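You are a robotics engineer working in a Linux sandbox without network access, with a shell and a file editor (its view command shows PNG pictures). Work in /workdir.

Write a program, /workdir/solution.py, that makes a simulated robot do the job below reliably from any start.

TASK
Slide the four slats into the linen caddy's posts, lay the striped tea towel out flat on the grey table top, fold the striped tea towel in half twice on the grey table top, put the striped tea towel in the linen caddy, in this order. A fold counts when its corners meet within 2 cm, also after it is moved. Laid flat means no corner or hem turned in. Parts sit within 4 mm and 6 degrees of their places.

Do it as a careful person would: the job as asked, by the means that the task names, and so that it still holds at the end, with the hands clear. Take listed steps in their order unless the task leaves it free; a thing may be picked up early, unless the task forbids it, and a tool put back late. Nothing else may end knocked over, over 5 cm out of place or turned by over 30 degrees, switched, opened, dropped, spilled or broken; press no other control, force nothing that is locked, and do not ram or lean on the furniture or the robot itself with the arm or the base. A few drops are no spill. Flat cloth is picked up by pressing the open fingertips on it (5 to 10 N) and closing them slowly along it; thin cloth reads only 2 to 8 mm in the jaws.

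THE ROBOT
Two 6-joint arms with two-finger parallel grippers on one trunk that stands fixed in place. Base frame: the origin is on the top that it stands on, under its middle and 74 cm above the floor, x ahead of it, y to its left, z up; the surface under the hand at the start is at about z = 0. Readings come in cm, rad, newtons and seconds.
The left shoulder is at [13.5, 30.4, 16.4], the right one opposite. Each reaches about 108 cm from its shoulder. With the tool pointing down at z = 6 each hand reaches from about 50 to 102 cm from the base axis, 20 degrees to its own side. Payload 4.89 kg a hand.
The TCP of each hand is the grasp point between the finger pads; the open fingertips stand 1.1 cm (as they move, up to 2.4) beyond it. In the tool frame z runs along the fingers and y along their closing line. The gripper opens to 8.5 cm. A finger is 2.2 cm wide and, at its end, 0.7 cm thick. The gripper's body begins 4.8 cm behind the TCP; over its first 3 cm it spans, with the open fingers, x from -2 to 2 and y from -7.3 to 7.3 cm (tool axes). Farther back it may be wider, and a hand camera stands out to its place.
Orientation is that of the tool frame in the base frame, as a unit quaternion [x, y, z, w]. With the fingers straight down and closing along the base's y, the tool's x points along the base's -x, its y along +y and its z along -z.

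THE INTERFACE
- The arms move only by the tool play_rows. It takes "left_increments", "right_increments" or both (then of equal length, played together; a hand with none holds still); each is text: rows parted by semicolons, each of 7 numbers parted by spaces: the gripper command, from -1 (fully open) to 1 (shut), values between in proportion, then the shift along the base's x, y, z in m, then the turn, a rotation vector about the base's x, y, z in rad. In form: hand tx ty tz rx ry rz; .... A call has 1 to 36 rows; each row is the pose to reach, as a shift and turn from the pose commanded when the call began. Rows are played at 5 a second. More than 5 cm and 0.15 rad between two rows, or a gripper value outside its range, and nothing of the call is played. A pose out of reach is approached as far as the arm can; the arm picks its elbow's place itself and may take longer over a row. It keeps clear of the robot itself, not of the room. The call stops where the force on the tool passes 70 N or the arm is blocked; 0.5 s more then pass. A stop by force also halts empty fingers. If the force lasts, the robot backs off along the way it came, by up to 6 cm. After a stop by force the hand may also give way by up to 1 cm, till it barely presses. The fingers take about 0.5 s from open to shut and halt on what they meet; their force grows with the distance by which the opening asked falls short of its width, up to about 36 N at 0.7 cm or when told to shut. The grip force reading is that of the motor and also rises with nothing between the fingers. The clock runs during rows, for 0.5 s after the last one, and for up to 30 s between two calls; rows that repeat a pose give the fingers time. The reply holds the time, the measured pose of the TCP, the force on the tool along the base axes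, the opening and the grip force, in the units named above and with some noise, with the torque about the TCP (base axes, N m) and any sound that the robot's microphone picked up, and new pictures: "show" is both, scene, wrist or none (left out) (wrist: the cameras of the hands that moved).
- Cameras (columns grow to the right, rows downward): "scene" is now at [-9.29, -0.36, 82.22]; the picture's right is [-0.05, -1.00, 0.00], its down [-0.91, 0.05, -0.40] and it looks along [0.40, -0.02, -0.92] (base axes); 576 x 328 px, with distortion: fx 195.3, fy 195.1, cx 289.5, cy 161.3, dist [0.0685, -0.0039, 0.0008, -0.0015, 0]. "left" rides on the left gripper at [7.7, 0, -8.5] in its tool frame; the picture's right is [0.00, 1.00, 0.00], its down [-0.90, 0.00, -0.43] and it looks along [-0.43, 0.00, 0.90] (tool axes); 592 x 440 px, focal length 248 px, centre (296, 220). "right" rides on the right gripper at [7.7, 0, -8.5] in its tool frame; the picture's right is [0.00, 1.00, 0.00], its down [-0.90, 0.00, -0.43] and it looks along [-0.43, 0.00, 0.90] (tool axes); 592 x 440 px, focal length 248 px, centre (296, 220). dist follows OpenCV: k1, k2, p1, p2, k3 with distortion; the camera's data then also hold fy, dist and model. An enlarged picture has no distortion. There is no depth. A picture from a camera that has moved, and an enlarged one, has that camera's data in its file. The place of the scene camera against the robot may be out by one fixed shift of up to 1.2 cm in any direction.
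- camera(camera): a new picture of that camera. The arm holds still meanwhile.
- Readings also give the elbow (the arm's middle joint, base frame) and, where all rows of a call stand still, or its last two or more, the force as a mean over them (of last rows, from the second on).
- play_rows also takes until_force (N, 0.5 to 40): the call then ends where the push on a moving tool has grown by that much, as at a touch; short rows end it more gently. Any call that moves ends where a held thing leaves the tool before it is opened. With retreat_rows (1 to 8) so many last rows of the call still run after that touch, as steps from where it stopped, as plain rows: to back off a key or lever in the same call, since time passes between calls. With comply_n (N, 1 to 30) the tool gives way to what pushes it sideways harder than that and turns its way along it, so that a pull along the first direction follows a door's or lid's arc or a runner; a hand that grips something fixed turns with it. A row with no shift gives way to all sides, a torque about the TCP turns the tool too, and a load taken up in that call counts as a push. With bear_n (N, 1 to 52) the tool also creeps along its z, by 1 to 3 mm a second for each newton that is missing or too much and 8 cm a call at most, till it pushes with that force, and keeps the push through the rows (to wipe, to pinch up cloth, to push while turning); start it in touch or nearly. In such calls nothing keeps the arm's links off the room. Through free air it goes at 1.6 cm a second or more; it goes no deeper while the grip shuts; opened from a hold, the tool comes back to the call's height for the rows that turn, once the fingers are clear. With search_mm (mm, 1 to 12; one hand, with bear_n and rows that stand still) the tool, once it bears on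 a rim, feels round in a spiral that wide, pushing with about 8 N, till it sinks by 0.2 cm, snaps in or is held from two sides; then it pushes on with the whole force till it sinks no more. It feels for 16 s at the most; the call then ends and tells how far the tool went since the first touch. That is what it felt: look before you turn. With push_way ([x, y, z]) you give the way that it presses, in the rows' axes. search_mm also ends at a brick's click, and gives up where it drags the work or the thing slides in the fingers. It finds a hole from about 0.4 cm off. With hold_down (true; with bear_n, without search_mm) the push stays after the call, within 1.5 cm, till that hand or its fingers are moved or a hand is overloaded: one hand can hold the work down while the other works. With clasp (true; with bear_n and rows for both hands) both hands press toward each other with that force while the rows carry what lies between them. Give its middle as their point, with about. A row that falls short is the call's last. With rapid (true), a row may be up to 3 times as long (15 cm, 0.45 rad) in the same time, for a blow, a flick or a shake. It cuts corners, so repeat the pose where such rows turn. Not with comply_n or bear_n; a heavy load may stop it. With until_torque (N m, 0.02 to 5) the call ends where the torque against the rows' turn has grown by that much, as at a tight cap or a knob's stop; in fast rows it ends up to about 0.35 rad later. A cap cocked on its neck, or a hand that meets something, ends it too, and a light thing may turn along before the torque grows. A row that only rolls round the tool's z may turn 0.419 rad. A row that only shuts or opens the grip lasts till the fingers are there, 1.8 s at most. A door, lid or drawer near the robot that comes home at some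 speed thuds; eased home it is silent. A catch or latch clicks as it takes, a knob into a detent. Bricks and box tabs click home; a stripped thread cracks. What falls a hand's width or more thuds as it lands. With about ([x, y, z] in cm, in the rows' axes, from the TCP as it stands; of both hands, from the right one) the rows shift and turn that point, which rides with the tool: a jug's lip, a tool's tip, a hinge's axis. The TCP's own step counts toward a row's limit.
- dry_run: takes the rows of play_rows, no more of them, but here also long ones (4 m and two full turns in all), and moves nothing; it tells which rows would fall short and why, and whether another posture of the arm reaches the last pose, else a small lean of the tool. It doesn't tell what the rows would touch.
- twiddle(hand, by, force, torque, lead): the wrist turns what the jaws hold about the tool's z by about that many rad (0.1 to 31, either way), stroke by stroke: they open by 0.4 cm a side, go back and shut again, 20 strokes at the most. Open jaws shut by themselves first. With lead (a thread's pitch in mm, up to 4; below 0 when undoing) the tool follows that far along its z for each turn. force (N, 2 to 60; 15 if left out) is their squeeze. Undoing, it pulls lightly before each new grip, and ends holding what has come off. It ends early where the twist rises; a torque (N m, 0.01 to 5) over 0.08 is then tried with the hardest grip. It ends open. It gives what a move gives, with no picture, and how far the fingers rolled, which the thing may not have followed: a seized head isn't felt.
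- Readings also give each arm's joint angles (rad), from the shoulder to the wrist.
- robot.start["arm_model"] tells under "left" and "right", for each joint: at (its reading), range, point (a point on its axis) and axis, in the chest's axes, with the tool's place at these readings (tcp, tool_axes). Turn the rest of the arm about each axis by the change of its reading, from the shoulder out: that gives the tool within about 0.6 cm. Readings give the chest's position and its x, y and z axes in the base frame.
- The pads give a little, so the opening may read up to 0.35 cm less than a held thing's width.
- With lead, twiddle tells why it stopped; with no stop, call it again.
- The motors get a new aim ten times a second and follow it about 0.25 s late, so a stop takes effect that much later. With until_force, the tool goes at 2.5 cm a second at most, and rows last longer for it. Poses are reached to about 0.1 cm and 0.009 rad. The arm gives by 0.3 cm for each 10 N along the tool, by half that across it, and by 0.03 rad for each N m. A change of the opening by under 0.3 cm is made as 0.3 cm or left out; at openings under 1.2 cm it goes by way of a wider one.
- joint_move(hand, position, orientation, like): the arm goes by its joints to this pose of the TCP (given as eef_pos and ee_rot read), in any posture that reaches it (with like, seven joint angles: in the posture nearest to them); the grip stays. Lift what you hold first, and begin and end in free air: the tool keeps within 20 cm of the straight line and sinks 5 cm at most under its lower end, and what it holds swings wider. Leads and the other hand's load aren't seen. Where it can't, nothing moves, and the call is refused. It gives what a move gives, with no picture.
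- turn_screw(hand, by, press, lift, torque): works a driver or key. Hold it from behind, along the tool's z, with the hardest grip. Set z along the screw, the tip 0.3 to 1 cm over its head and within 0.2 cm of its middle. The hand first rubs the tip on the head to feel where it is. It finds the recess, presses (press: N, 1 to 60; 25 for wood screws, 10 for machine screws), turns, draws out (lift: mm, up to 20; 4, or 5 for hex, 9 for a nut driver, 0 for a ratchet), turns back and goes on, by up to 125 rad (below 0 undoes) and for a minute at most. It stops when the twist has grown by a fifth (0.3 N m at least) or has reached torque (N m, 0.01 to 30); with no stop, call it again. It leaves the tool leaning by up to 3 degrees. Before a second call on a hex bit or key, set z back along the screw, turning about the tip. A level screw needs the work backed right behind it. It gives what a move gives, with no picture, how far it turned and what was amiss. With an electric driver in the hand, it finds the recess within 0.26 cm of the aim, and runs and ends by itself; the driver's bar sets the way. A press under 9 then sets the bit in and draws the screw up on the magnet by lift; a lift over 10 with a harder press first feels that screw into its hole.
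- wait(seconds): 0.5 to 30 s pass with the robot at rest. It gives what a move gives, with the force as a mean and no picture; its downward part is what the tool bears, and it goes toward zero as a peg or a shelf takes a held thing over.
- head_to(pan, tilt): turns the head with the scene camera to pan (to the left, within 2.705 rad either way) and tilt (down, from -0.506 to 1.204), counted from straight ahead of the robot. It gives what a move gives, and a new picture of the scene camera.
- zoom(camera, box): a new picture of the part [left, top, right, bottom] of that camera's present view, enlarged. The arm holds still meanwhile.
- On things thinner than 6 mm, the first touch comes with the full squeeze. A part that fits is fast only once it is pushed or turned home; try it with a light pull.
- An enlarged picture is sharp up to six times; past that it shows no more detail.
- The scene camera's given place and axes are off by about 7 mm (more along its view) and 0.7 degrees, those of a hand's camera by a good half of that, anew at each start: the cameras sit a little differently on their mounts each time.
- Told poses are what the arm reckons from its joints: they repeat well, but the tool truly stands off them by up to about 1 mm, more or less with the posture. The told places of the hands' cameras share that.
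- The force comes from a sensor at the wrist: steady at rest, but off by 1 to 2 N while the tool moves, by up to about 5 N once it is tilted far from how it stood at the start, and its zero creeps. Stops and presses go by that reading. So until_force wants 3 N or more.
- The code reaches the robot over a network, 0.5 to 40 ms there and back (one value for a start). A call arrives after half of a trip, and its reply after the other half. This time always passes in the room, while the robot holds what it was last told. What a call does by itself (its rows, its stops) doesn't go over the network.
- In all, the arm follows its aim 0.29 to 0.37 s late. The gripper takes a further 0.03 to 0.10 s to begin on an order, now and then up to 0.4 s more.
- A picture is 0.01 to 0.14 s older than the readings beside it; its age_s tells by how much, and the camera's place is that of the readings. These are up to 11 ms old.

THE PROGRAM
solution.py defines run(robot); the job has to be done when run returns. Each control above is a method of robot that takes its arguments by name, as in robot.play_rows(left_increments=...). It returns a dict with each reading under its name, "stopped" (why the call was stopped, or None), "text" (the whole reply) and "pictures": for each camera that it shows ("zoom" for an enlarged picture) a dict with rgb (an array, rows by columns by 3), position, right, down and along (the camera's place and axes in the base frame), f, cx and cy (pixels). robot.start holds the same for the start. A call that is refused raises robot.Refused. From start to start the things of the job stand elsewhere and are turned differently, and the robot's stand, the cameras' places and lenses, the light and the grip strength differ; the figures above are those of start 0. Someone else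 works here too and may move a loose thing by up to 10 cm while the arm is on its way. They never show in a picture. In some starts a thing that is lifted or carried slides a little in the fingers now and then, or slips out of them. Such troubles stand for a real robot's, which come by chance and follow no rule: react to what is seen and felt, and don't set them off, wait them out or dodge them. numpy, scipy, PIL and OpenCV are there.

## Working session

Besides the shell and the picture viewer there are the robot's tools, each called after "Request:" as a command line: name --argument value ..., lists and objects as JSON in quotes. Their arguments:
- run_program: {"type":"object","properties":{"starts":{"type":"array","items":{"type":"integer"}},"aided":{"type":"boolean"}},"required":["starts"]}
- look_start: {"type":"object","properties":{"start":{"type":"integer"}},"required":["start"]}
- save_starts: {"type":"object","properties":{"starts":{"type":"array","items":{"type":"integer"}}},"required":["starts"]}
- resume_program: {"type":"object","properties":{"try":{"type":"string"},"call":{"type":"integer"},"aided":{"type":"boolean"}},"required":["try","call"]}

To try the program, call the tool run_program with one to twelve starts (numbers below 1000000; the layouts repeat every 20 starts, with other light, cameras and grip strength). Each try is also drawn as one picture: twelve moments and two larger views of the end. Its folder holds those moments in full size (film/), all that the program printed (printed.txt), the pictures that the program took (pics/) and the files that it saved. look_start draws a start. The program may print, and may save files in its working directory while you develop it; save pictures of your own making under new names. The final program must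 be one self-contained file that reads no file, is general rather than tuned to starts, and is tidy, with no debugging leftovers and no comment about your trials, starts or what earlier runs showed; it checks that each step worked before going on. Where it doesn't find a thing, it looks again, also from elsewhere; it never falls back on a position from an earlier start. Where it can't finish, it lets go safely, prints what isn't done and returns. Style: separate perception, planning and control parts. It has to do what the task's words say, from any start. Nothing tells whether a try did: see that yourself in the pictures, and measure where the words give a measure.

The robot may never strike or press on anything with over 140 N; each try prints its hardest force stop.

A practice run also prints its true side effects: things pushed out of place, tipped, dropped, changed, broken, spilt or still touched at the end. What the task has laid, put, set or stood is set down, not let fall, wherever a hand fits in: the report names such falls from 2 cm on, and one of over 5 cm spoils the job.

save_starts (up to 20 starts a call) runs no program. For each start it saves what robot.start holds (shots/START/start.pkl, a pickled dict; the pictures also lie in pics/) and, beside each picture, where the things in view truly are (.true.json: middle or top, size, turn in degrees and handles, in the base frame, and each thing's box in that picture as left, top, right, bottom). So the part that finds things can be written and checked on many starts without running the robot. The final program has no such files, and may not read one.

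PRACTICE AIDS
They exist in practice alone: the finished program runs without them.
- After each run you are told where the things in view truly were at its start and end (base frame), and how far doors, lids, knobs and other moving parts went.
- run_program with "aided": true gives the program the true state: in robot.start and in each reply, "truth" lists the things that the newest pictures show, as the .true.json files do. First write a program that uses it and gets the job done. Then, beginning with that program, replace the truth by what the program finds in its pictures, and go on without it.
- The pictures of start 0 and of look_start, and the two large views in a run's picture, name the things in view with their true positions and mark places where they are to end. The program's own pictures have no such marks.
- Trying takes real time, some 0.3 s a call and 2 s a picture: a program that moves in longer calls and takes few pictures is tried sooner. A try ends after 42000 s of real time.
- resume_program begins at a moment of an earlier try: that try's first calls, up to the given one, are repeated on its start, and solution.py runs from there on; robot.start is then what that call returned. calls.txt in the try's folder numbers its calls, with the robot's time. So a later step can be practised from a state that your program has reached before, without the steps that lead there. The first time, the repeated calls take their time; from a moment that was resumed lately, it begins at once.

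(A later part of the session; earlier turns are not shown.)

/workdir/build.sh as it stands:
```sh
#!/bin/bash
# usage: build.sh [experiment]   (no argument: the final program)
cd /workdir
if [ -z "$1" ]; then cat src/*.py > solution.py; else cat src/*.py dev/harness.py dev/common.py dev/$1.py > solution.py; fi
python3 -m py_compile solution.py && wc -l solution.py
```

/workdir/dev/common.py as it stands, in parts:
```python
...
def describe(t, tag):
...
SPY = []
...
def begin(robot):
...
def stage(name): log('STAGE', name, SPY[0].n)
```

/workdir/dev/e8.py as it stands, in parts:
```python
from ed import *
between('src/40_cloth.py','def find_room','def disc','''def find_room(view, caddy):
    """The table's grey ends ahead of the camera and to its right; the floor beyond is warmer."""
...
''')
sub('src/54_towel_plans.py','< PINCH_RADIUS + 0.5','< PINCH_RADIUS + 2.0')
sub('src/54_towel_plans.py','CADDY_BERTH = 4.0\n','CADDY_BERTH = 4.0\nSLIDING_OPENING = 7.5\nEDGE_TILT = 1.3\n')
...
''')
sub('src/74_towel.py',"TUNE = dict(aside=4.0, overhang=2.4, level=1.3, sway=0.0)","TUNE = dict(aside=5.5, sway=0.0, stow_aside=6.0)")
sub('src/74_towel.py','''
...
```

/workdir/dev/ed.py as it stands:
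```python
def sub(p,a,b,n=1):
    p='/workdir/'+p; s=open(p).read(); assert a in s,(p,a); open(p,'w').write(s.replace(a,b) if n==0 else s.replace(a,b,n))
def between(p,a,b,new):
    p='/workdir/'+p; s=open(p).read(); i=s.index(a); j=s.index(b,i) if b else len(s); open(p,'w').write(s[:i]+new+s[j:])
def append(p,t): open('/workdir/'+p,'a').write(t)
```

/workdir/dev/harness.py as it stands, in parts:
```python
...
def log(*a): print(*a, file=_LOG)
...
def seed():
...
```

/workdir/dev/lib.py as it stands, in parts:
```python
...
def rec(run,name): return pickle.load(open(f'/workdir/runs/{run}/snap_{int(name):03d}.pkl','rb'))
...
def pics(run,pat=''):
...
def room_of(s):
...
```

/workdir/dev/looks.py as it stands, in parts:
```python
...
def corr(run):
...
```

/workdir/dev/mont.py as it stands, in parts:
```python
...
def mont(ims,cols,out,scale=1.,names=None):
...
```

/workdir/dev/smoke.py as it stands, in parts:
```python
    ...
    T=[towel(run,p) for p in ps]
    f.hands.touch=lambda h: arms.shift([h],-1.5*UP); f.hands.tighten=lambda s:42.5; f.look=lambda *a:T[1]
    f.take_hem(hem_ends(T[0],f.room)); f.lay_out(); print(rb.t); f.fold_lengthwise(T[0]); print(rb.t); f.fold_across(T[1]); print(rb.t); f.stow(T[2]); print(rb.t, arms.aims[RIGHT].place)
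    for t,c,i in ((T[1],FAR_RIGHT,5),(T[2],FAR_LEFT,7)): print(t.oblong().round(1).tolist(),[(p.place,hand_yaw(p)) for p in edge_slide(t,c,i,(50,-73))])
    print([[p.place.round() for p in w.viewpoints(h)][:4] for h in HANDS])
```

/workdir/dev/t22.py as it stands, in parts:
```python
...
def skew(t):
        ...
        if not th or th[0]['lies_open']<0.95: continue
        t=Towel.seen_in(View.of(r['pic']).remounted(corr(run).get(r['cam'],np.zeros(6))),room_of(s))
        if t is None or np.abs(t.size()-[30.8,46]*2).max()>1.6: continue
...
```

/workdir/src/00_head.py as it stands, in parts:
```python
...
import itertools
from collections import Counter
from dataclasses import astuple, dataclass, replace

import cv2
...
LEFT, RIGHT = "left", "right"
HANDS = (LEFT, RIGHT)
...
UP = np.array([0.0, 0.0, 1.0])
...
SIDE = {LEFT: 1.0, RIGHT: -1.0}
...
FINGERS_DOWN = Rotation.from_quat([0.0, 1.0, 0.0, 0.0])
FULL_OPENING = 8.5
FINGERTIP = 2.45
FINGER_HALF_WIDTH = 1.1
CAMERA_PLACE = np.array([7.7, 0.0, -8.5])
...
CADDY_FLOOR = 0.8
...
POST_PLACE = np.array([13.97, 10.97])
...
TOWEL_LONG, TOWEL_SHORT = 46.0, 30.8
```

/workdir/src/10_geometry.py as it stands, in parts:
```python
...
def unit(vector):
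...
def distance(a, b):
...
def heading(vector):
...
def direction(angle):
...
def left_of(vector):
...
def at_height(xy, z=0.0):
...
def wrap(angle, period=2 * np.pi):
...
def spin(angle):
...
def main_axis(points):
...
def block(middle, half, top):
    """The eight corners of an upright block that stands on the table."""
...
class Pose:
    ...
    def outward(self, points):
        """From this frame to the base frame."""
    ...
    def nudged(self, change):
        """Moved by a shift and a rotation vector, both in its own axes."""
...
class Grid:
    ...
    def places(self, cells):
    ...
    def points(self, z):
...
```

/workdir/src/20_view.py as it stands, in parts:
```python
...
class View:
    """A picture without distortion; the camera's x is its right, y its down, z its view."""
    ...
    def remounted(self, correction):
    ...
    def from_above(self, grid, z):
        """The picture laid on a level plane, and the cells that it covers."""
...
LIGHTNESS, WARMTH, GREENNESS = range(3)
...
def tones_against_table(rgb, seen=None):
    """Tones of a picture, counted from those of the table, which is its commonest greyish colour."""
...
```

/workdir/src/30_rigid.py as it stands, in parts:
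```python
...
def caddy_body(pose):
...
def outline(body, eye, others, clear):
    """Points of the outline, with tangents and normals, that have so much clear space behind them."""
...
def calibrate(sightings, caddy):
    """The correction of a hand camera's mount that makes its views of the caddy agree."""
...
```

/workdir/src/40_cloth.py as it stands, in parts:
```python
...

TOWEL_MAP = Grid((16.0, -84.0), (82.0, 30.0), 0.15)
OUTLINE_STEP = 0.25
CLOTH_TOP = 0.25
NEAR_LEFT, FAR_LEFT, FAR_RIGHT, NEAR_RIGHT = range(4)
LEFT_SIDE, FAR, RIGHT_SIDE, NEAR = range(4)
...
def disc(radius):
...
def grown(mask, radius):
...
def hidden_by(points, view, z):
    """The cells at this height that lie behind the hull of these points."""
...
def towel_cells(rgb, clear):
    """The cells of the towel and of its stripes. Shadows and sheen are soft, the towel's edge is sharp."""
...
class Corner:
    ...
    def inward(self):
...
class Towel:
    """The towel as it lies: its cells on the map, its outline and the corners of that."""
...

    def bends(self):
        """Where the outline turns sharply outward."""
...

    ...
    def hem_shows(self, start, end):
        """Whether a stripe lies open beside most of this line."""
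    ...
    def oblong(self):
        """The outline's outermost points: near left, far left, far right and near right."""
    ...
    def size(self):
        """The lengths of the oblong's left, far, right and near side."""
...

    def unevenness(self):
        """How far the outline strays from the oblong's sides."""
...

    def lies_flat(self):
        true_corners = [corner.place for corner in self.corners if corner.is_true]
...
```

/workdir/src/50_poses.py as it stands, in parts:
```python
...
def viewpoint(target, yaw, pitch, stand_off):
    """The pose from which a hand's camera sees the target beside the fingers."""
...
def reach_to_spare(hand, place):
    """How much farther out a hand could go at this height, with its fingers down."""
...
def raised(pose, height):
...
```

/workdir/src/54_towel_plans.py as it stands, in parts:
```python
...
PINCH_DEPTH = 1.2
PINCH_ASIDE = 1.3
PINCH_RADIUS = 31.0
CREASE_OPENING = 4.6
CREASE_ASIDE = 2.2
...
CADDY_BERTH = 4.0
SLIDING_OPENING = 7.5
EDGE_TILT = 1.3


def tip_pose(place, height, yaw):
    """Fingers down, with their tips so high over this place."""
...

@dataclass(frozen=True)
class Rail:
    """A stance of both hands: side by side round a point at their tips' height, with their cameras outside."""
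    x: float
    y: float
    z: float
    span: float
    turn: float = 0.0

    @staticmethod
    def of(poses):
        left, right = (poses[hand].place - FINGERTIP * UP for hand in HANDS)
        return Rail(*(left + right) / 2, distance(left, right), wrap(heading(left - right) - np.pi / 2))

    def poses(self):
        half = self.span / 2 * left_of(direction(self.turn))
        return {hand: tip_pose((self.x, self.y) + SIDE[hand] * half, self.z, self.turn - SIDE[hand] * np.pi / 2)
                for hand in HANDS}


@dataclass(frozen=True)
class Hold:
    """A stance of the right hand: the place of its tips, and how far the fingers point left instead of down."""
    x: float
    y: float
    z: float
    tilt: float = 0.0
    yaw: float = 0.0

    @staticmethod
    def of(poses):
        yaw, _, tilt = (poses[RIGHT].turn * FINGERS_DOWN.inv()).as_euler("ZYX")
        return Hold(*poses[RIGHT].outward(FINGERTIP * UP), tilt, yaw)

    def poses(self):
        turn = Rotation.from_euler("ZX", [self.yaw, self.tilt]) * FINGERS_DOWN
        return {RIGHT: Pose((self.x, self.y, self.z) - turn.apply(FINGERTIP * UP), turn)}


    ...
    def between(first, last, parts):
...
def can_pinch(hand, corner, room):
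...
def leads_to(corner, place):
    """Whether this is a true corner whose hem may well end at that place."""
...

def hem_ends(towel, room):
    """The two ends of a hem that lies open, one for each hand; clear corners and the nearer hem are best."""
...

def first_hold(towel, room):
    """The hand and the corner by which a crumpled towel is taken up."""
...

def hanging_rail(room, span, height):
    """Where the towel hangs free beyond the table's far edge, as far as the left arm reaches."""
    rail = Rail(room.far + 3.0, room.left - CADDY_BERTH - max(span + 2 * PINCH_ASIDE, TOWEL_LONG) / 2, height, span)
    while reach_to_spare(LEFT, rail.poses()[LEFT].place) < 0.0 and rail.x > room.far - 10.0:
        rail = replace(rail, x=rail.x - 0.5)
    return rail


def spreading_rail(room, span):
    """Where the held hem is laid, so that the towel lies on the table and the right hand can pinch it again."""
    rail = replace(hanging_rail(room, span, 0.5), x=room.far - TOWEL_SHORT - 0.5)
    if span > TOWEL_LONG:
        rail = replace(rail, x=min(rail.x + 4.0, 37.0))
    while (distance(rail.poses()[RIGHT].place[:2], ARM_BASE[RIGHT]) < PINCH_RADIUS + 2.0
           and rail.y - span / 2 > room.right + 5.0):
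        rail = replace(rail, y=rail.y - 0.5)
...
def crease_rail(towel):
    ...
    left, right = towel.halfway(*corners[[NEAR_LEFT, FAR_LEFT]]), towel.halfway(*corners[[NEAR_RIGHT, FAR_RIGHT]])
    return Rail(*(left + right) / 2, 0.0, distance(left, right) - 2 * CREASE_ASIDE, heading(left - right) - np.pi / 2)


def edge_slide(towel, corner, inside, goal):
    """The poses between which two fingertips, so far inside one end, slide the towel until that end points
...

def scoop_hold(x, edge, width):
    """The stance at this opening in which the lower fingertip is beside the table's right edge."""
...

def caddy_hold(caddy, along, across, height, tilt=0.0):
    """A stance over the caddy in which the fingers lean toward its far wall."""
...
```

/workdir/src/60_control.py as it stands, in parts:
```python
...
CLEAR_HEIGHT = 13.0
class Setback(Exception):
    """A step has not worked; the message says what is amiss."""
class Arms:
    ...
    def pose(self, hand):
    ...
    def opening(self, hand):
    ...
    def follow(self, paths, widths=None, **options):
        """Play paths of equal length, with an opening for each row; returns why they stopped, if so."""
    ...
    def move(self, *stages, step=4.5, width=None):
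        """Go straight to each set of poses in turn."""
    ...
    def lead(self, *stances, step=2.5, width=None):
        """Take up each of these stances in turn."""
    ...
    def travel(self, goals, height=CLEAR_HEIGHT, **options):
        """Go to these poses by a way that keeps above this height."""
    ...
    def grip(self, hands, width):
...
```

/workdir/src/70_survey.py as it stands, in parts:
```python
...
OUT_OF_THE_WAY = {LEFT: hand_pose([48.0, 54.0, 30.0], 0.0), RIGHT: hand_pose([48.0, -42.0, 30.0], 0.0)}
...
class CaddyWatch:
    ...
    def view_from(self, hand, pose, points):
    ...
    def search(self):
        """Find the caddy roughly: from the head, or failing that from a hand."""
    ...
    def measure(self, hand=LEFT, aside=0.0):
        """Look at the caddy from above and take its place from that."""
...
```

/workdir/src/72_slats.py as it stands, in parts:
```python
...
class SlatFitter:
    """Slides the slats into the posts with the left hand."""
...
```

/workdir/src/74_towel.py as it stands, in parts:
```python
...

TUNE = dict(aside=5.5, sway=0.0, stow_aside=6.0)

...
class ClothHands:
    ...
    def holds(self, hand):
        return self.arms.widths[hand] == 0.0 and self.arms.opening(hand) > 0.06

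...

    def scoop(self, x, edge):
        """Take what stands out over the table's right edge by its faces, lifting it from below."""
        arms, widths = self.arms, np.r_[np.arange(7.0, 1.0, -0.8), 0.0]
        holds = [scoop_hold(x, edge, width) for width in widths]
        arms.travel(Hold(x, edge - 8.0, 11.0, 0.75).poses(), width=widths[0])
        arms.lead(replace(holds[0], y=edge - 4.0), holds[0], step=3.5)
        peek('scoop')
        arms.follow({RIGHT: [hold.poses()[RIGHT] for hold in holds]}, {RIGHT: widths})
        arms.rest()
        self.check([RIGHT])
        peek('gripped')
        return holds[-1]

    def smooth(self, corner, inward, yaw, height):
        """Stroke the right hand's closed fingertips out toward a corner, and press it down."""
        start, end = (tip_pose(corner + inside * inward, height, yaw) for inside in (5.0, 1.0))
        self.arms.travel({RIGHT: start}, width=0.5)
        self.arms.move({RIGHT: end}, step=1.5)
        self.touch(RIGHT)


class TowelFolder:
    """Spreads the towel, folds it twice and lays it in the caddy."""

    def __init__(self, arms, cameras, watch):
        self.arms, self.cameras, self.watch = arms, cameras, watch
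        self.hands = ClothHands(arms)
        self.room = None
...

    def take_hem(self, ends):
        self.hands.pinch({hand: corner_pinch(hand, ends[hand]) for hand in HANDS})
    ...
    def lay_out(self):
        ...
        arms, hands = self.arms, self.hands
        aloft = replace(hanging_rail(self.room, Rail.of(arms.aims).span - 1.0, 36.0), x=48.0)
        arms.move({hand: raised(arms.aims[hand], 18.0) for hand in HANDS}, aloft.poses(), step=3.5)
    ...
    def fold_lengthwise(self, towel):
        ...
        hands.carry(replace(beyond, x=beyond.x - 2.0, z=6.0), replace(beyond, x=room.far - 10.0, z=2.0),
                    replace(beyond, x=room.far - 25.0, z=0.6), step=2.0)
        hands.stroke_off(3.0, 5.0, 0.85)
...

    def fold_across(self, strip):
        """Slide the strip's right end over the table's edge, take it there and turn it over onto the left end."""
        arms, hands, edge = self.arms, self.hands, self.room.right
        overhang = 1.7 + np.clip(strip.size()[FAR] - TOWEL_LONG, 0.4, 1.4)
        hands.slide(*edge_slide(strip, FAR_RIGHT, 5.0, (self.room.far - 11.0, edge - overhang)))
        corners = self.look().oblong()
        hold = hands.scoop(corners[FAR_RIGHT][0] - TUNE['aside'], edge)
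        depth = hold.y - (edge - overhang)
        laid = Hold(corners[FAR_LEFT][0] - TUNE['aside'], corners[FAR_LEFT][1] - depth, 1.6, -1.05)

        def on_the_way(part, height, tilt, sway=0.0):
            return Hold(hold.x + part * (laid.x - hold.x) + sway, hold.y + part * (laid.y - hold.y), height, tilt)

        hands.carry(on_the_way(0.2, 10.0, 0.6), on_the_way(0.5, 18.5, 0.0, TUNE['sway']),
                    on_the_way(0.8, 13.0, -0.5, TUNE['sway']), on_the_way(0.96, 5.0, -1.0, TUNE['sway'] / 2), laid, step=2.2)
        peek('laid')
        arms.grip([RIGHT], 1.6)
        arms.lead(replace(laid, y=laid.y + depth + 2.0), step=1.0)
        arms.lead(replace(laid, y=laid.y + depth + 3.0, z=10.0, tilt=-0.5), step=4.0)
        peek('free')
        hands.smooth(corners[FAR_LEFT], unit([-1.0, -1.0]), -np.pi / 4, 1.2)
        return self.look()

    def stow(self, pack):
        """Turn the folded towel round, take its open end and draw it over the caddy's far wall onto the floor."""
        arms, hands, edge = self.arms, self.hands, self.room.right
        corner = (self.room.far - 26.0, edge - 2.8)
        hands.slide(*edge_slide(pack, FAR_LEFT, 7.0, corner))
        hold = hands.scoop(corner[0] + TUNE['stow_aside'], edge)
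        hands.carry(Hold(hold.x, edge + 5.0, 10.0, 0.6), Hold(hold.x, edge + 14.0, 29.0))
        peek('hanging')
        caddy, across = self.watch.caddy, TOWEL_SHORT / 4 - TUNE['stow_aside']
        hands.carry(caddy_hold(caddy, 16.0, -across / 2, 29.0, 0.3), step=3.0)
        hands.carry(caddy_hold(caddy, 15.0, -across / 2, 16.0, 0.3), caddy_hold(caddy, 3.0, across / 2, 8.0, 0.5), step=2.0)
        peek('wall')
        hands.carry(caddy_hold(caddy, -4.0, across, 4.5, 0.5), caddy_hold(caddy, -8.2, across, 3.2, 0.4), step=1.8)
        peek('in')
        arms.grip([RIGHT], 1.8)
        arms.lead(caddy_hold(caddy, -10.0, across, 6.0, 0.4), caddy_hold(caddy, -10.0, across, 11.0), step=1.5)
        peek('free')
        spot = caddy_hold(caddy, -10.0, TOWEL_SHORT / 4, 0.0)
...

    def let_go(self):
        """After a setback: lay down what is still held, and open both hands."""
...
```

View /workdir/v/a.png

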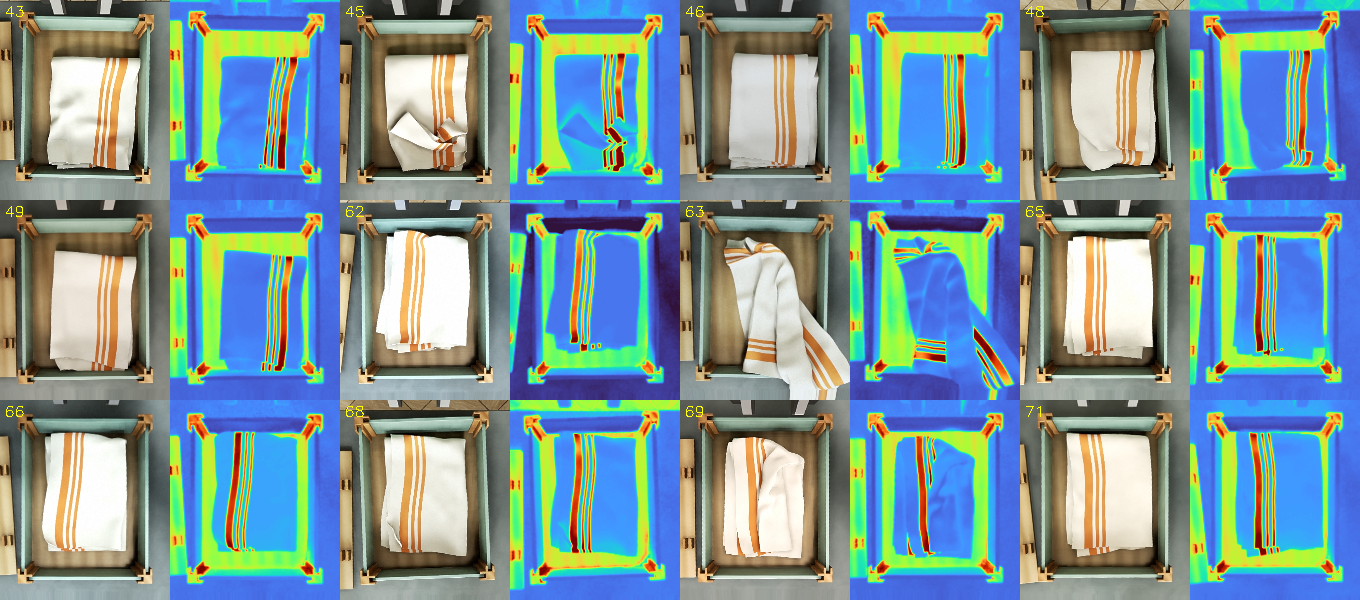

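```bash
cd /workdir && rm -rf old/src_v4 && cp -r src old/src_v4 && cd dev && python3 - <<'E'
from lib import *
print([ (s,room_of(s).caddy.pose.place[:2].round().tolist(), round(room_of(s).far)) for s in range(20)])
E
cat > e1.py <<'E'
from ed import *
sub('src/00_head.py','FINGERTIP = 2.45\n','TOOL_LENGTH = 21.0\nFINGERTIP = 2.45\n')
sub('src/00_head.py','from collections import Counter\n','from collections import Counter\nfrom contextlib import suppress\n')
# perception
sub('src/40_cloth.py','(82.0, 30.0)','(82.0, 45.0)')
between('src/40_cloth.py','    @staticmethod\n    def seen_in','    def bends','''    @staticmethod
    def among(cells, stripes):
        """The patch of these cells that has most of the stripes, if it is large enough."""
        labels, count = ndimage.label(cells)
        patch = cells & (labels == np.argmax(ndimage.sum_labels(cells & grown(stripes, 4.0), labels, range(count + 1))))
        return Towel(patch, stripes) if patch.sum() * TOWEL_MAP.cell ** 2 > 20.0 else None

    @staticmethod
    def on_table(view, room):
        """The towel on the free part of the table, if it is there."""
        rgb, seen = view.from_above(TOWEL_MAP, CLOTH_TOP)
        x, y, _ = np.moveaxis(TOWEL_MAP.points(0.0), -1, 0)
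        free = (x < room.far) & (y > room.right) & ~hidden_by(room.caddy.corners(), view, CLOTH_TOP)
        found = towel_cells(rgb, ndimage.binary_erosion(seen & free & (y < room.caddy.pose.place[1]), disc(0.45)))
        return found and Towel.among(*found)

    @staticmethod
    def in_caddy(view, caddy):
        """What shows of the towel against the caddy's wooden floor, if anything does."""
        rgb, seen = view.from_above(TOWEL_MAP, CADDY_FLOOR + CLOTH_TOP)
        warmth = tones_against_table(rgb, seen)[..., WARMTH]
        inside = caddy.pose.outward(block((0.0, 0.0), POST_PLACE - 0.7, 0.0) + CADDY_FLOOR * UP)
        white = grown(hidden_by(inside, view, CADDY_FLOOR + CLOTH_TOP) & (warmth < 0.3), -0.3)
        cells = ndimage.binary_fill_holes(grown(grown(white, 3.0), -2.7))
        return Towel.among(cells, cells & (warmth > 0.45))

''')
between('src/40_cloth.py','    def unevenness','    def lies_flat','''    def skew(self):
        """By what angle the short sides are turned from square with the long ones."""
        corners = self.oblong()
        middles = (corners + np.roll(corners, -1, axis=0)) / 2
        headings = [heading(main_axis(self.outline[np.linalg.norm(self.outline - middle, axis=1) < length / 2 - 3.0]))
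                    for middle, length in zip(middles, self.size())]
        return float(np.mean(wrap(np.subtract(headings[::2], headings[1::2]), np.pi / 2)))

    def unevenness(self):
        """How far the outline strays from the oblong's sides."""
        corners = self.oblong().astype(np.float32)
        return max(abs(cv2.pointPolygonTest(corners, tuple(point), True)) for point in self.outline)

''')
# plans
P='src/54_towel_plans.py'
sub(P,'PINCH_ASIDE = 1.3','PINCH_ASIDE = 2.2')
sub(P,'EDGE_TILT = 1.3\n','SCOOP_TILT = 1.3\nSCOOP_OPENINGS = (6.0, 4.8, 3.6, 2.4)\n')
between(P,'    """A stance of both hands','@dataclass(frozen=True)\nclass Hold','''    """A stance of both hands: side by side round a point at their tips' height, with their cameras outside.

    The lean tells how far the fingers point ahead instead of down.
    """
    x: float
    y: float
    z: float
    span: float
    turn: float = 0.0
    lean: float = 0.0

    @staticmethod
    def of(poses):
        left, right = (poses[hand].outward(FINGERTIP * UP) for hand in HANDS)
        lean = np.arcsin(poses[LEFT].turn.apply(UP)[0])
        return Rail(*(left + right) / 2, distance(left, right), wrap(heading(left - right) - np.pi / 2), lean)

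    def poses(self):
        half = at_height(self.span / 2 * left_of(direction(self.turn)))
        return {hand: tips_at((self.x, self.y, self.z) + SIDE[hand] * half,
                              Rotation.from_euler("YZ", [-self.lean, self.turn - SIDE[hand] * np.pi / 2]))
                for hand in HANDS}


''')
sub(P,'''        turn = Rotation.from_euler("ZX", [self.yaw, self.tilt]) * FINGERS_DOWN
        return {RIGHT: Pose((self.x, self.y, self.z) - turn.apply(FINGERTIP * UP), turn)}
''','''        return {RIGHT: tips_at((self.x, self.y, self.z), Rotation.from_euler("ZX", [self.yaw, self.tilt]))}
''')
between(P,'def tip_pose','@dataclass','''def tips_at(point, turn):
    """The pose, turned so from fingers down, that has the closed fingertips at this point."""
    return Pose(np.array(point, float), turn * FINGERS_DOWN).nudged([0.0, 0.0, -FINGERTIP, 0.0, 0.0, 0.0])


def tip_pose(place, height, yaw):
    """Fingers down, with their tips so high over this place."""
    return tips_at(at_height(place, height), spin(yaw))


''')
between(P,'def hem_ends','def first_hold','''def hem_ends(towel, room, farther):
    """The two ends of a hem that lies open, one for each hand; of two clear hems, the nearer or the farther."""
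    pairs = [{LEFT: left, RIGHT: right} for left, right in itertools.permutations(towel.corners, 2)
             if left.place[1] > right.place[1] and (leads_to(left, right.place) or leads_to(right, left.place))
             and towel.hem_shows(left.place, right.place)
             and can_pinch(LEFT, left, room) and can_pinch(RIGHT, right, room)]
    pairs.sort(key=lambda pair: pair[LEFT].place[0], reverse=farther)
    return max(pairs, key=lambda pair: pair[LEFT].is_true and pair[RIGHT].is_true, default=None)


''')
between(P,'def hanging_rail','    if span > TOWEL_LONG','''def hanging_rail(room, span, height):
    """Where the towel hangs free beyond the table's far edge; the hands lean out as far as that needs."""
    rail = Rail(room.far + 3.0, room.left - CADDY_BERTH - max(span + 2 * PINCH_ASIDE, TOWEL_LONG) / 2, height, span)
    while rail.lean < 0.55:
        wrist = rail.poses()[LEFT].outward(-TOOL_LENGTH * UP)
        if reach_to_spare(LEFT, wrist - TOOL_LENGTH * UP) > 0.5:
            break
        rail = replace(rail, lean=rail.lean + 0.05)
    return rail


def spreading_rail(room, span):
    """Where the held hem is laid, so that the towel lies on the table and the right hand can pinch it again."""
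    rail = replace(hanging_rail(room, span, 0.5), x=room.far - TOWEL_SHORT - 0.5, lean=0.0)
''')
sub(P,'''    return Rail(*(left + right) / 2, 0.0, distance(left, right) - 2 * CREASE_ASIDE, heading(left - right) - np.pi / 2)
''','''    turn = heading(left - right) - np.pi / 2 + np.clip(0.8 * towel.skew() - 0.002, -0.012, 0.012)
    return Rail(*(left + right) / 2, 0.0, distance(left, right) - 2 * CREASE_ASIDE, turn)
''')
between(P,'def scoop_hold','def caddy_hold','''def scoop_holds(x, edge):
    """The stances in which the closing lower fingertip rises close beside the table's right edge."""
    return [Hold(x, edge - 0.35 + 0.7 * part, 0.3 - 0.55 * part, SCOOP_TILT)
            for part in np.linspace(1.0, 0.0, len(SCOOP_OPENINGS))]


def turnover_holds(hold, laid):
    """The arch over which the strip's end is turned; its last sideways move keeps the free corner trailing."""
    arch = [(0.2, 10.0, 0.6, 0.0), (0.5, 18.5, 0.0, -3.0), (0.8, 13.0, -0.5, -2.0), (0.96, 5.0, -1.0, 1.2)]
    return [Hold(hold.x + part * (laid.x - hold.x) + TUNE['sway'] * sway, hold.y + part * (laid.y - hold.y), height, tilt)
            for part, height, tilt, sway in arch] + [laid]


''')
# job
J='src/74_towel.py'
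sub(J,"TUNE = dict(aside=5.5, sway=0.0, stow_aside=6.0)","TUNE = dict(aside=4.7, sway=1.0, stow_aside=4.2, over=1.5)")
between(J,'    def scoop','class TowelFolder','''    def scoop(self, x, edge):
        """Take what stands out over the table's right edge by its faces, lifting it from below."""
        arms, holds = self.arms, scoop_holds(x, edge)
        arms.travel(Hold(x, edge - 8.0, 11.0, 0.75).poses(), width=SCOOP_OPENINGS[0])
        try:
            arms.lead(replace(holds[0], y=edge - 4.0), holds[0], step=3.5)
            peek('scoop')
            arms.follow({RIGHT: [hold.poses()[RIGHT] for hold in holds]}, {RIGHT: SCOOP_OPENINGS})
            arms.grip([RIGHT], 0.0)
            self.check([RIGHT])
        except Setback:
            arms.grip([RIGHT], SCOOP_OPENINGS[0])
            arms.lead(replace(holds[-1], y=edge - 6.0), Hold(x, edge - 8.0, 11.0, 0.75))
            raise
        peek('gripped')
        return holds[-1]

    def smooth(self, corner, inward, yaw, height):
        """Stroke the right hand's closed fingertips out toward a corner, and press it down."""
        start, end = (tip_pose(corner + inside * inward, height, yaw) for inside in (5.0, 1.0))
        self.arms.travel({RIGHT: start}, width=0.5)
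        self.arms.move({RIGHT: end}, step=1.5)
        self.touch(RIGHT)
        self.arms.move({RIGHT: raised(self.arms.aims[RIGHT], CLEAR_HEIGHT)})


''')
sub(J,'self.arms.opening(hand) > 0.06','0.06 < self.arms.opening(hand) < 2.0')
sub(J,'Towel.seen_in','Towel.on_table')
between(J,'    def spread','    def take_hem','''    def look_into_caddy(self):
        return Towel.in_caddy(self.watch.measure(), self.watch.caddy)

    def spread(self):
        for count in range(14):
            towel = self.look()
            if towel.lies_flat():
                return towel
            try:
                ends = hem_ends(towel, self.room, farther=count % 3 == 0)
                if ends:
                    self.take_hem(ends)
                else:
                    self.take_up(towel)
                self.lay_out()
            except Setback as setback:
                print(f"Spreading the towel again: {setback}")
                self.let_go()
        raise Setback("the towel doesn't lie flat")

''')
sub(J,'36.0), x=48.0)','36.0), x=48.0, lean=0.0)')
sub(J,'replace(beyond, x=room.far - 25.0, z=0.6)','replace(beyond, x=room.far - 25.0, z=0.6, lean=0.0)')
between(J,'    def fold_across','    def let_go','''    def fold_across(self, strip):
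        """Slide the strip's right end over the table's edge, take it there and turn it over onto the left end."""
        arms, hands, edge = self.arms, self.hands, self.room.right
        overhang = 2.0 + np.clip(strip.size()[FAR] - TOWEL_LONG, 0.4, 1.4)
        hands.slide(*edge_slide(strip, FAR_RIGHT, 5.3, (self.room.far - 11.0, edge - overhang)))
        corners = self.look().oblong()
        hold = hands.scoop(corners[FAR_RIGHT][0] - TUNE['aside'], edge)
        depth = hold.y - (edge - overhang)
        laid = Hold(corners[FAR_LEFT][0] - TUNE['aside'] + 0.3, corners[FAR_LEFT][1] - depth - 0.5, 1.6, -1.05)
        hands.carry(*turnover_holds(hold, laid), step=2.2)
        peek('laid')
        arms.lead(replace(laid, z=laid.z + 0.6), width=1.4)
        arms.lead(replace(laid, y=laid.y + depth + 2.0, z=laid.z + 0.6), step=1.0)
        arms.lead(replace(laid, y=laid.y + depth + 3.0, z=10.0, tilt=-0.5), step=4.0)
        peek('free')
        hands.smooth(corners[FAR_LEFT], unit([-1.0, -1.0]), -np.pi / 4, 1.2)
        return self.look()

    def stow(self, pack):
        """Turn the folded towel round, take its open end and draw it over the caddy's far wall onto the floor."""
        arms, hands, edge = self.arms, self.hands, self.room.right
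        corner = (self.room.far - 26.0, edge - 3.3)
        hands.slide(*edge_slide(pack, FAR_LEFT, 7.0, corner))
        self.watch.measure()
        arms.travel(OUT_OF_THE_WAY)
        hold = hands.scoop(corner[0] + TUNE['stow_aside'], edge)
        hands.carry(Hold(hold.x, edge + 5.0, 10.0, 0.6), Hold(hold.x, edge + 14.0, 29.0))
        peek('hanging')
        caddy, across = self.watch.caddy, TOWEL_SHORT / 4 - TUNE['stow_aside']
        hands.carry(caddy_hold(caddy, 16.0, -across / 2, 29.0, 0.4), step=3.0)
        hands.carry(caddy_hold(caddy, 15.0, -across / 2, 16.0, 0.4), caddy_hold(caddy, 3.0, across / 2 + TUNE['over'], 8.0, 0.5), step=2.0)
        peek('wall')
        hands.carry(caddy_hold(caddy, -4.0, across + TUNE['over'], 5.2, 0.5), caddy_hold(caddy, -8.0, across, 3.4, 0.4), step=1.8)
        peek('in')
        arms.grip([RIGHT], 1.8)
        arms.lead(caddy_hold(caddy, -10.0, across, 6.0, 0.4), caddy_hold(caddy, -10.0, across, 11.0), step=1.5)
        peek('free')
        spot = caddy_hold(caddy, -10.0, TOWEL_SHORT / 4, 0.0)
        hands.smooth(np.array([spot.x, spot.y]), direction(spot.yaw + np.pi / 4), spot.yaw, CADDY_FLOOR + 1.2)
        return self.look_into_caddy()

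    def take_out(self, towel):
        """Lift the towel out of the caddy and draw it out along the table."""
        self.arms.travel(OUT_OF_THE_WAY)
        self.hands.pinch({RIGHT: floor_pinch(towel, self.watch.caddy)}, CREASE_OPENING)
        self.hands.check([RIGHT])
        self.trail(RIGHT)
        self.let_go()

''')
append(P,'''

def floor_pinch(towel, caddy):
    """A pinch on a towel in the caddy, as far from its outline as the walls allow."""
    place = TOWEL_MAP.places(ndimage.maximum_position(ndimage.distance_transform_edt(towel.cells)))
    place = caddy.pose.outward(np.clip(caddy.pose.inward(at_height(place)), -7.5, 7.5))
    return tip_pose(place, CADDY_FLOOR + 1.0, wrap(caddy.pose.yaw, np.pi) + np.pi / 2)
''')
sub('dev/lib.py','Towel.seen_in','Towel.on_table'); sub('dev/smoke.py','Towel.seen_in','Towel.on_table'); sub('dev/t22.py','Towel.seen_in','Towel.on_table')
E
python3 e1.py; grep -n hand_yaw ../src/*.py; cat > t23.py <<'E'
from looks import *
ims=[];names=[]
for f in sorted(glob.glob('/workdir/runs/'+sys.argv[1]+'*/log.txt')):
  run=f.split('/')[-2]; L=open(f).read()
  for n in re.findall(r'STAGE stowed (\d+)',L):
    p=[q for q in pics(run) if int(q)<=int(n)][-1]; r=rec(run,p); s=int(run.split('start')[1])
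    v=View.of(r['pic']).remounted(corr(run).get(r['cam'],np.zeros(6))); C=[t for t in r['truth'] if t['name']=='linen caddy'][0]; cad=caddy_body(Pose(at_height(C['centre']),spin(np.radians(C['yaw']-90)))); c=cad.pose.place
    t=Towel.in_caddy(v,cad); im=v.from_above(TOWEL_MAP,1.05)[0][...,::-1].astype(np.uint8).copy(); px=lambda p: tuple(int(round(x)) for x in TOWEL_MAP.cells(p)[::-1])
    q=np.array([x for x in r['truth'] if 'own_corners' in x][0]['own_corners'])
    if t: cv2.polylines(im,[np.array([px(p) for p in t.outline])],True,(0,0,255),1); print(run,t.size().round(1),'area %.2f uneven %.1f'%(t.area/46/30.8*4,t.unevenness()),'spread %.1f'%np.linalg.norm(q[:,None]-q,axis=-1).max(),np.ptp(q,axis=0))
    for k in q: cv2.circle(im,px(k),2,(255,0,0),-1)
    a=TOWEL_MAP.cells(c[:2]-[17,14]).astype(int); ims.append(im[a[0]:a[0]+227,a[1]:a[1]+187][::-1,::-1]); names.append(run.split('start')[1])
mont(ims,8,'/workdir/v/a.png',1,names)
E
python3 t23.py '05[678]'
```

```text
[(0, [49.0, 17.0], 66), (1, [46.0, 8.0], 66), (2, [47.0, 8.0], 66), (3, [47.0, 8.0], 66), (4, [54.0, 17.0], 72), (5, [46.0, 8.0], 66), (6, [46.0, 8.0], 66), (7, [40.0, 8.0], 62), (8, [48.0, 8.0], 66), (9, [40.0, 8.0], 62), (10, [46.0, 8.0], 66), (11, [46.0, 8.0], 66), (12, [50.0, 8.0], 72), (13, [49.0, 7.0], 66), (14, [50.0, 8.0], 72), (15, [46.0, 8.0], 66), (16, [46.0, 8.0], 66), (17, [46.0, 8.0], 66), (18, [46.0, 8.0], 66), (19, [49.0, 7.0], 66)]
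056_start43 [21.5 16.5 21.3 16.7] area 1.03 uneven 1.3 spread 3.8 [0.6 1.8 3.7]
056_start45 [22.1 16.3 19.5 13.5] area 0.95 uneven 1.6 spread 10.6 [10.3  3.1  2. ]
056_start46 [22.3 16.2 21.5 16.6] area 1.06 uneven 1.5 spread 3.1 [0.7 3.  0.2]
056_start48 [23.  16.3 22.7 13.7] area 1.02 uneven 1.4 spread 5.4 [4.  3.8 2.8]
056_start49 [21.7 16.3 21.9 16.1] area 1.02 uneven 1.4 spread 1.7 [1.5 1.1 0.9]
057_start62 [22.5 15.9 21.2 15.9] area 1.09 uneven 2.1 spread 6.1 [4.1 4.5 1.4]
057_start63 [25.2 12.  23.  13.7] area 0.88 uneven 2.8 spread 38.3 [31.3 23.   7. ]
057_start65 [22.7 16.2 21.5 17.5] area 1.15 uneven 2.2 spread 4.3 [1.9 3.9 1. ]
057_start66 [23.1 16.  22.3 15.4] area 1.06 uneven 1.2 spread 3.7 [2.  0.9 3.2]
057_start68 [21.7 16.2 23.3 17.1] area 1.08 uneven 0.8 spread 5.3 [2.2 3.9 3.3]
057_start69 [23.1 14.6 20.4 15. ] area 1.01 uneven 1.6 spread 5.1 [2.3 4.6 2.3]
057_start71 [24.4 16.3 22.  15.2] area 1.11 uneven 1.8 spread 3.2 [2.4 2.  0.9]
058_start78 [23.3 16.4 22.4 14.6] area 1.14 uneven 2.2 spread 7.0 [6.  4.8 1.2]
058_start79 [25.3 14.3 23.7 15.3] area 1.17 uneven 2.2 spread 6.7 [4.9 4.8 1.1]
058_start82 [21.4 16.6 22.4 16.4] area 1.16 uneven 4.2 spread 4.5 [1.2 4.4 1.3]
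```

View /workdir/v/a.png

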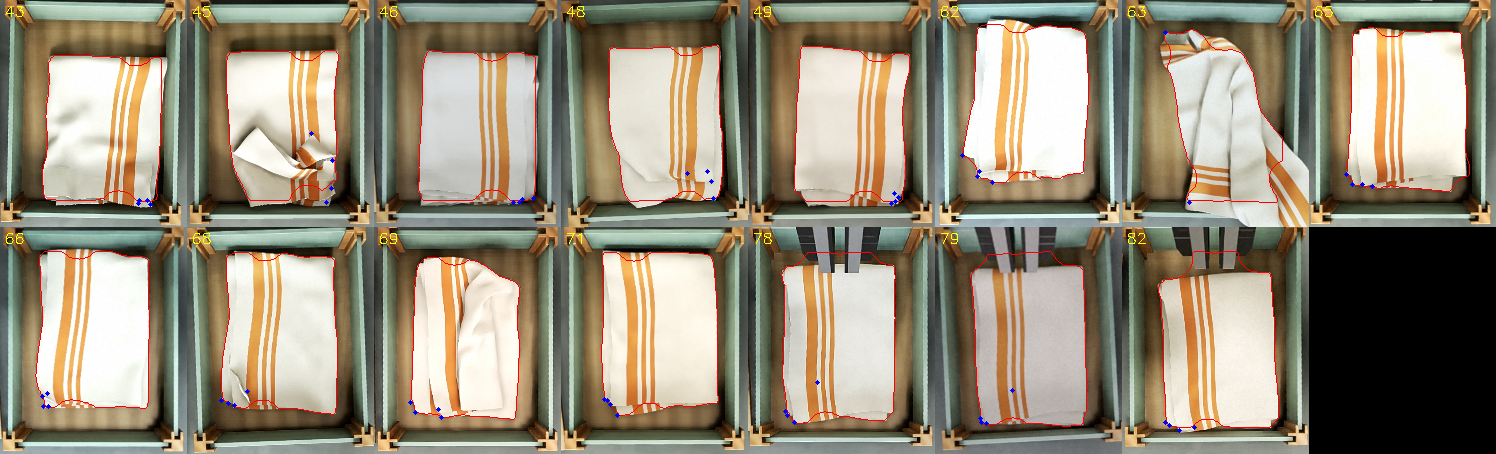

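```bash
cd /workdir/dev && cat > y3.py <<'E'
T0 = time.time()
def closeups(f, place):
    f.watch.view_from(RIGHT, viewpoint(at_height(place - [3, 3]), 0.0, 0.15, 28.0), block(place - [3, 3], (7, 8), 0))
def peek(tag=''):
    s = SPY[0]; p = np.array(s.last['right_eef_pos']); tip = Pose(p, Rotation.from_quat(s.last['right_ee_rot'])).outward(FINGERTIP * UP); log('TEST', tag, tip, s.last['right_opening'])
    if tag in ('hanging', 'wall', 'in'): SPY[1].look('scene', np.r_[block(p, (15, 18), 0), [p + [0, 0, 5]]])
    else: SPY[1].look(RIGHT, SPY[1].arms.pose(RIGHT).outward(block((-1, 0), (8, 7), 0.1) + [0, 0, 3]))
def go(robot):
    arms, cams, watch, f = begin(robot)
    arms.grip(HANDS, 2.2)
    watch.search(); watch.calibrate(LEFT); watch.calibrate(RIGHT)
    for h in HANDS: log('CORR', h, *cams.corrections[h])
    SlatFitter(arms, cams, watch).fit_all(); log('CADDY', *watch.caddy.pose.place, watch.caddy.pose.yaw); stage('slats')
    look = f.look
    def timed(*a):
        if time.time() - T0 > 50 * 60: raise SystemError('too slow')
        return look(*a)
    f.look = timed
    for k in range(2):
        TUNE['sway'] = [1.0, 0.0][(seed() + k) % 2]; TUNE['over'] = [1.5, 0.0][(seed() // 2 + k) % 2]; TUNE['stow_aside'] = [4.2, 3.2][(seed() // 4) % 2]; log('TEST', TUNE)
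        try:
            if k:
                t = f.look_into_caddy()
                if t: f.take_out(t)
            t = f.spread(); log('TEST skew', t.skew()); stage('flat')
            t = f.fold_lengthwise(t); stage('fold1')
            t = f.fold_across(t); stage('fold2'); closeups(f, t.oblong()[FAR_LEFT])
            t = f.stow(t); t and describe(t, 'caddy'); stage('stowed')
        except Setback as e:
            print('ROUND FAILED', e); log('SETBACK', e); f.let_go()
E
sed -i 's/hand_yaw(p)/p.yaw/; s/hem_ends(T\[0\],f.room)/hem_ends(T[0],f.room,False)/; s/f.look=lambda \*a:T\[1\]/f.look=lambda *a:T[1]; w.measure=lambda:None; f.look_into_caddy=lambda:None/' smoke.py && python3 smoke.py | cut -c1-200 && cd .. && ./build.sh y3
```

```text
far left [np.float64(69.13399999999999), np.float64(-10.350000000000005), np.float64(33.422000000000004)]
32.6
58.800000000000004
99.40000000000002
161.90000000000003 [37.507 14.593 13.   ]
[[40.4, -27.1], [55.7, -27.9], [56.1, -69.9], [39.9, -70.0]] [(array([ 48.032, -64.933,   2.45 ]), -1.570629918817908), (array([ 41.916, -68.017,   2.45 ]), -1.5707963267948968)]
[[39.9, -23.3], [55.6, -23.4], [58.0, -45.8], [41.3, -46.9]] [(array([ 48.346, -30.361,   2.45 ]), -1.4896820507703847), (array([ 57.817, -66.678,   2.45 ]), 1.5707963267948968)]
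[[array([52., 23., 30.]), array([52., -7., 30.]), array([62.,  3., 30.]), array([32.,  3., 30.])], [array([52., 23., 30.]), array([52., -7., 30.]), array([32., 13., 30.]), array([62., 13., 30.])]]
far left [np.float64(74.255), np.float64(-1.906000000000008), np.float64(33.438)]
33.2
59.400000000000006
100.00000000000003
far right [np.float64(69.21700000000001), np.float64(15.839999999999996), np.float64(31.258000000000003)]
161.50000000000009 [44.454 23.297 13.   ]
[[45.5, -17.0], [60.8, -17.6], [61.4, -59.9], [45.2, -59.9]] [(array([ 53.282, -54.923,   2.45 ]), -1.5674657738286717), (array([ 41.899, -67.95 ,   2.45 ]), -1.5707963267948968)]
[[44.9, -41.2], [61.2, -41.4], [61.0, -59.9], [44.6, -59.9]] [(array([ 52.969, -48.317,   2.45 ]), -1.584412239389442), (array([ 58.134, -65.989,   2.45 ]), 1.5707963267948968)]
[[array([59., 32., 30.]), array([59.,  2., 30.]), array([69., 12., 30.]), array([39., 12., 30.])], [array([59.,  2., 30.]), array([39., 22., 30.]), array([59., 11., 30.]), array([48., 22., 30.])]]
1972 solution.py
```

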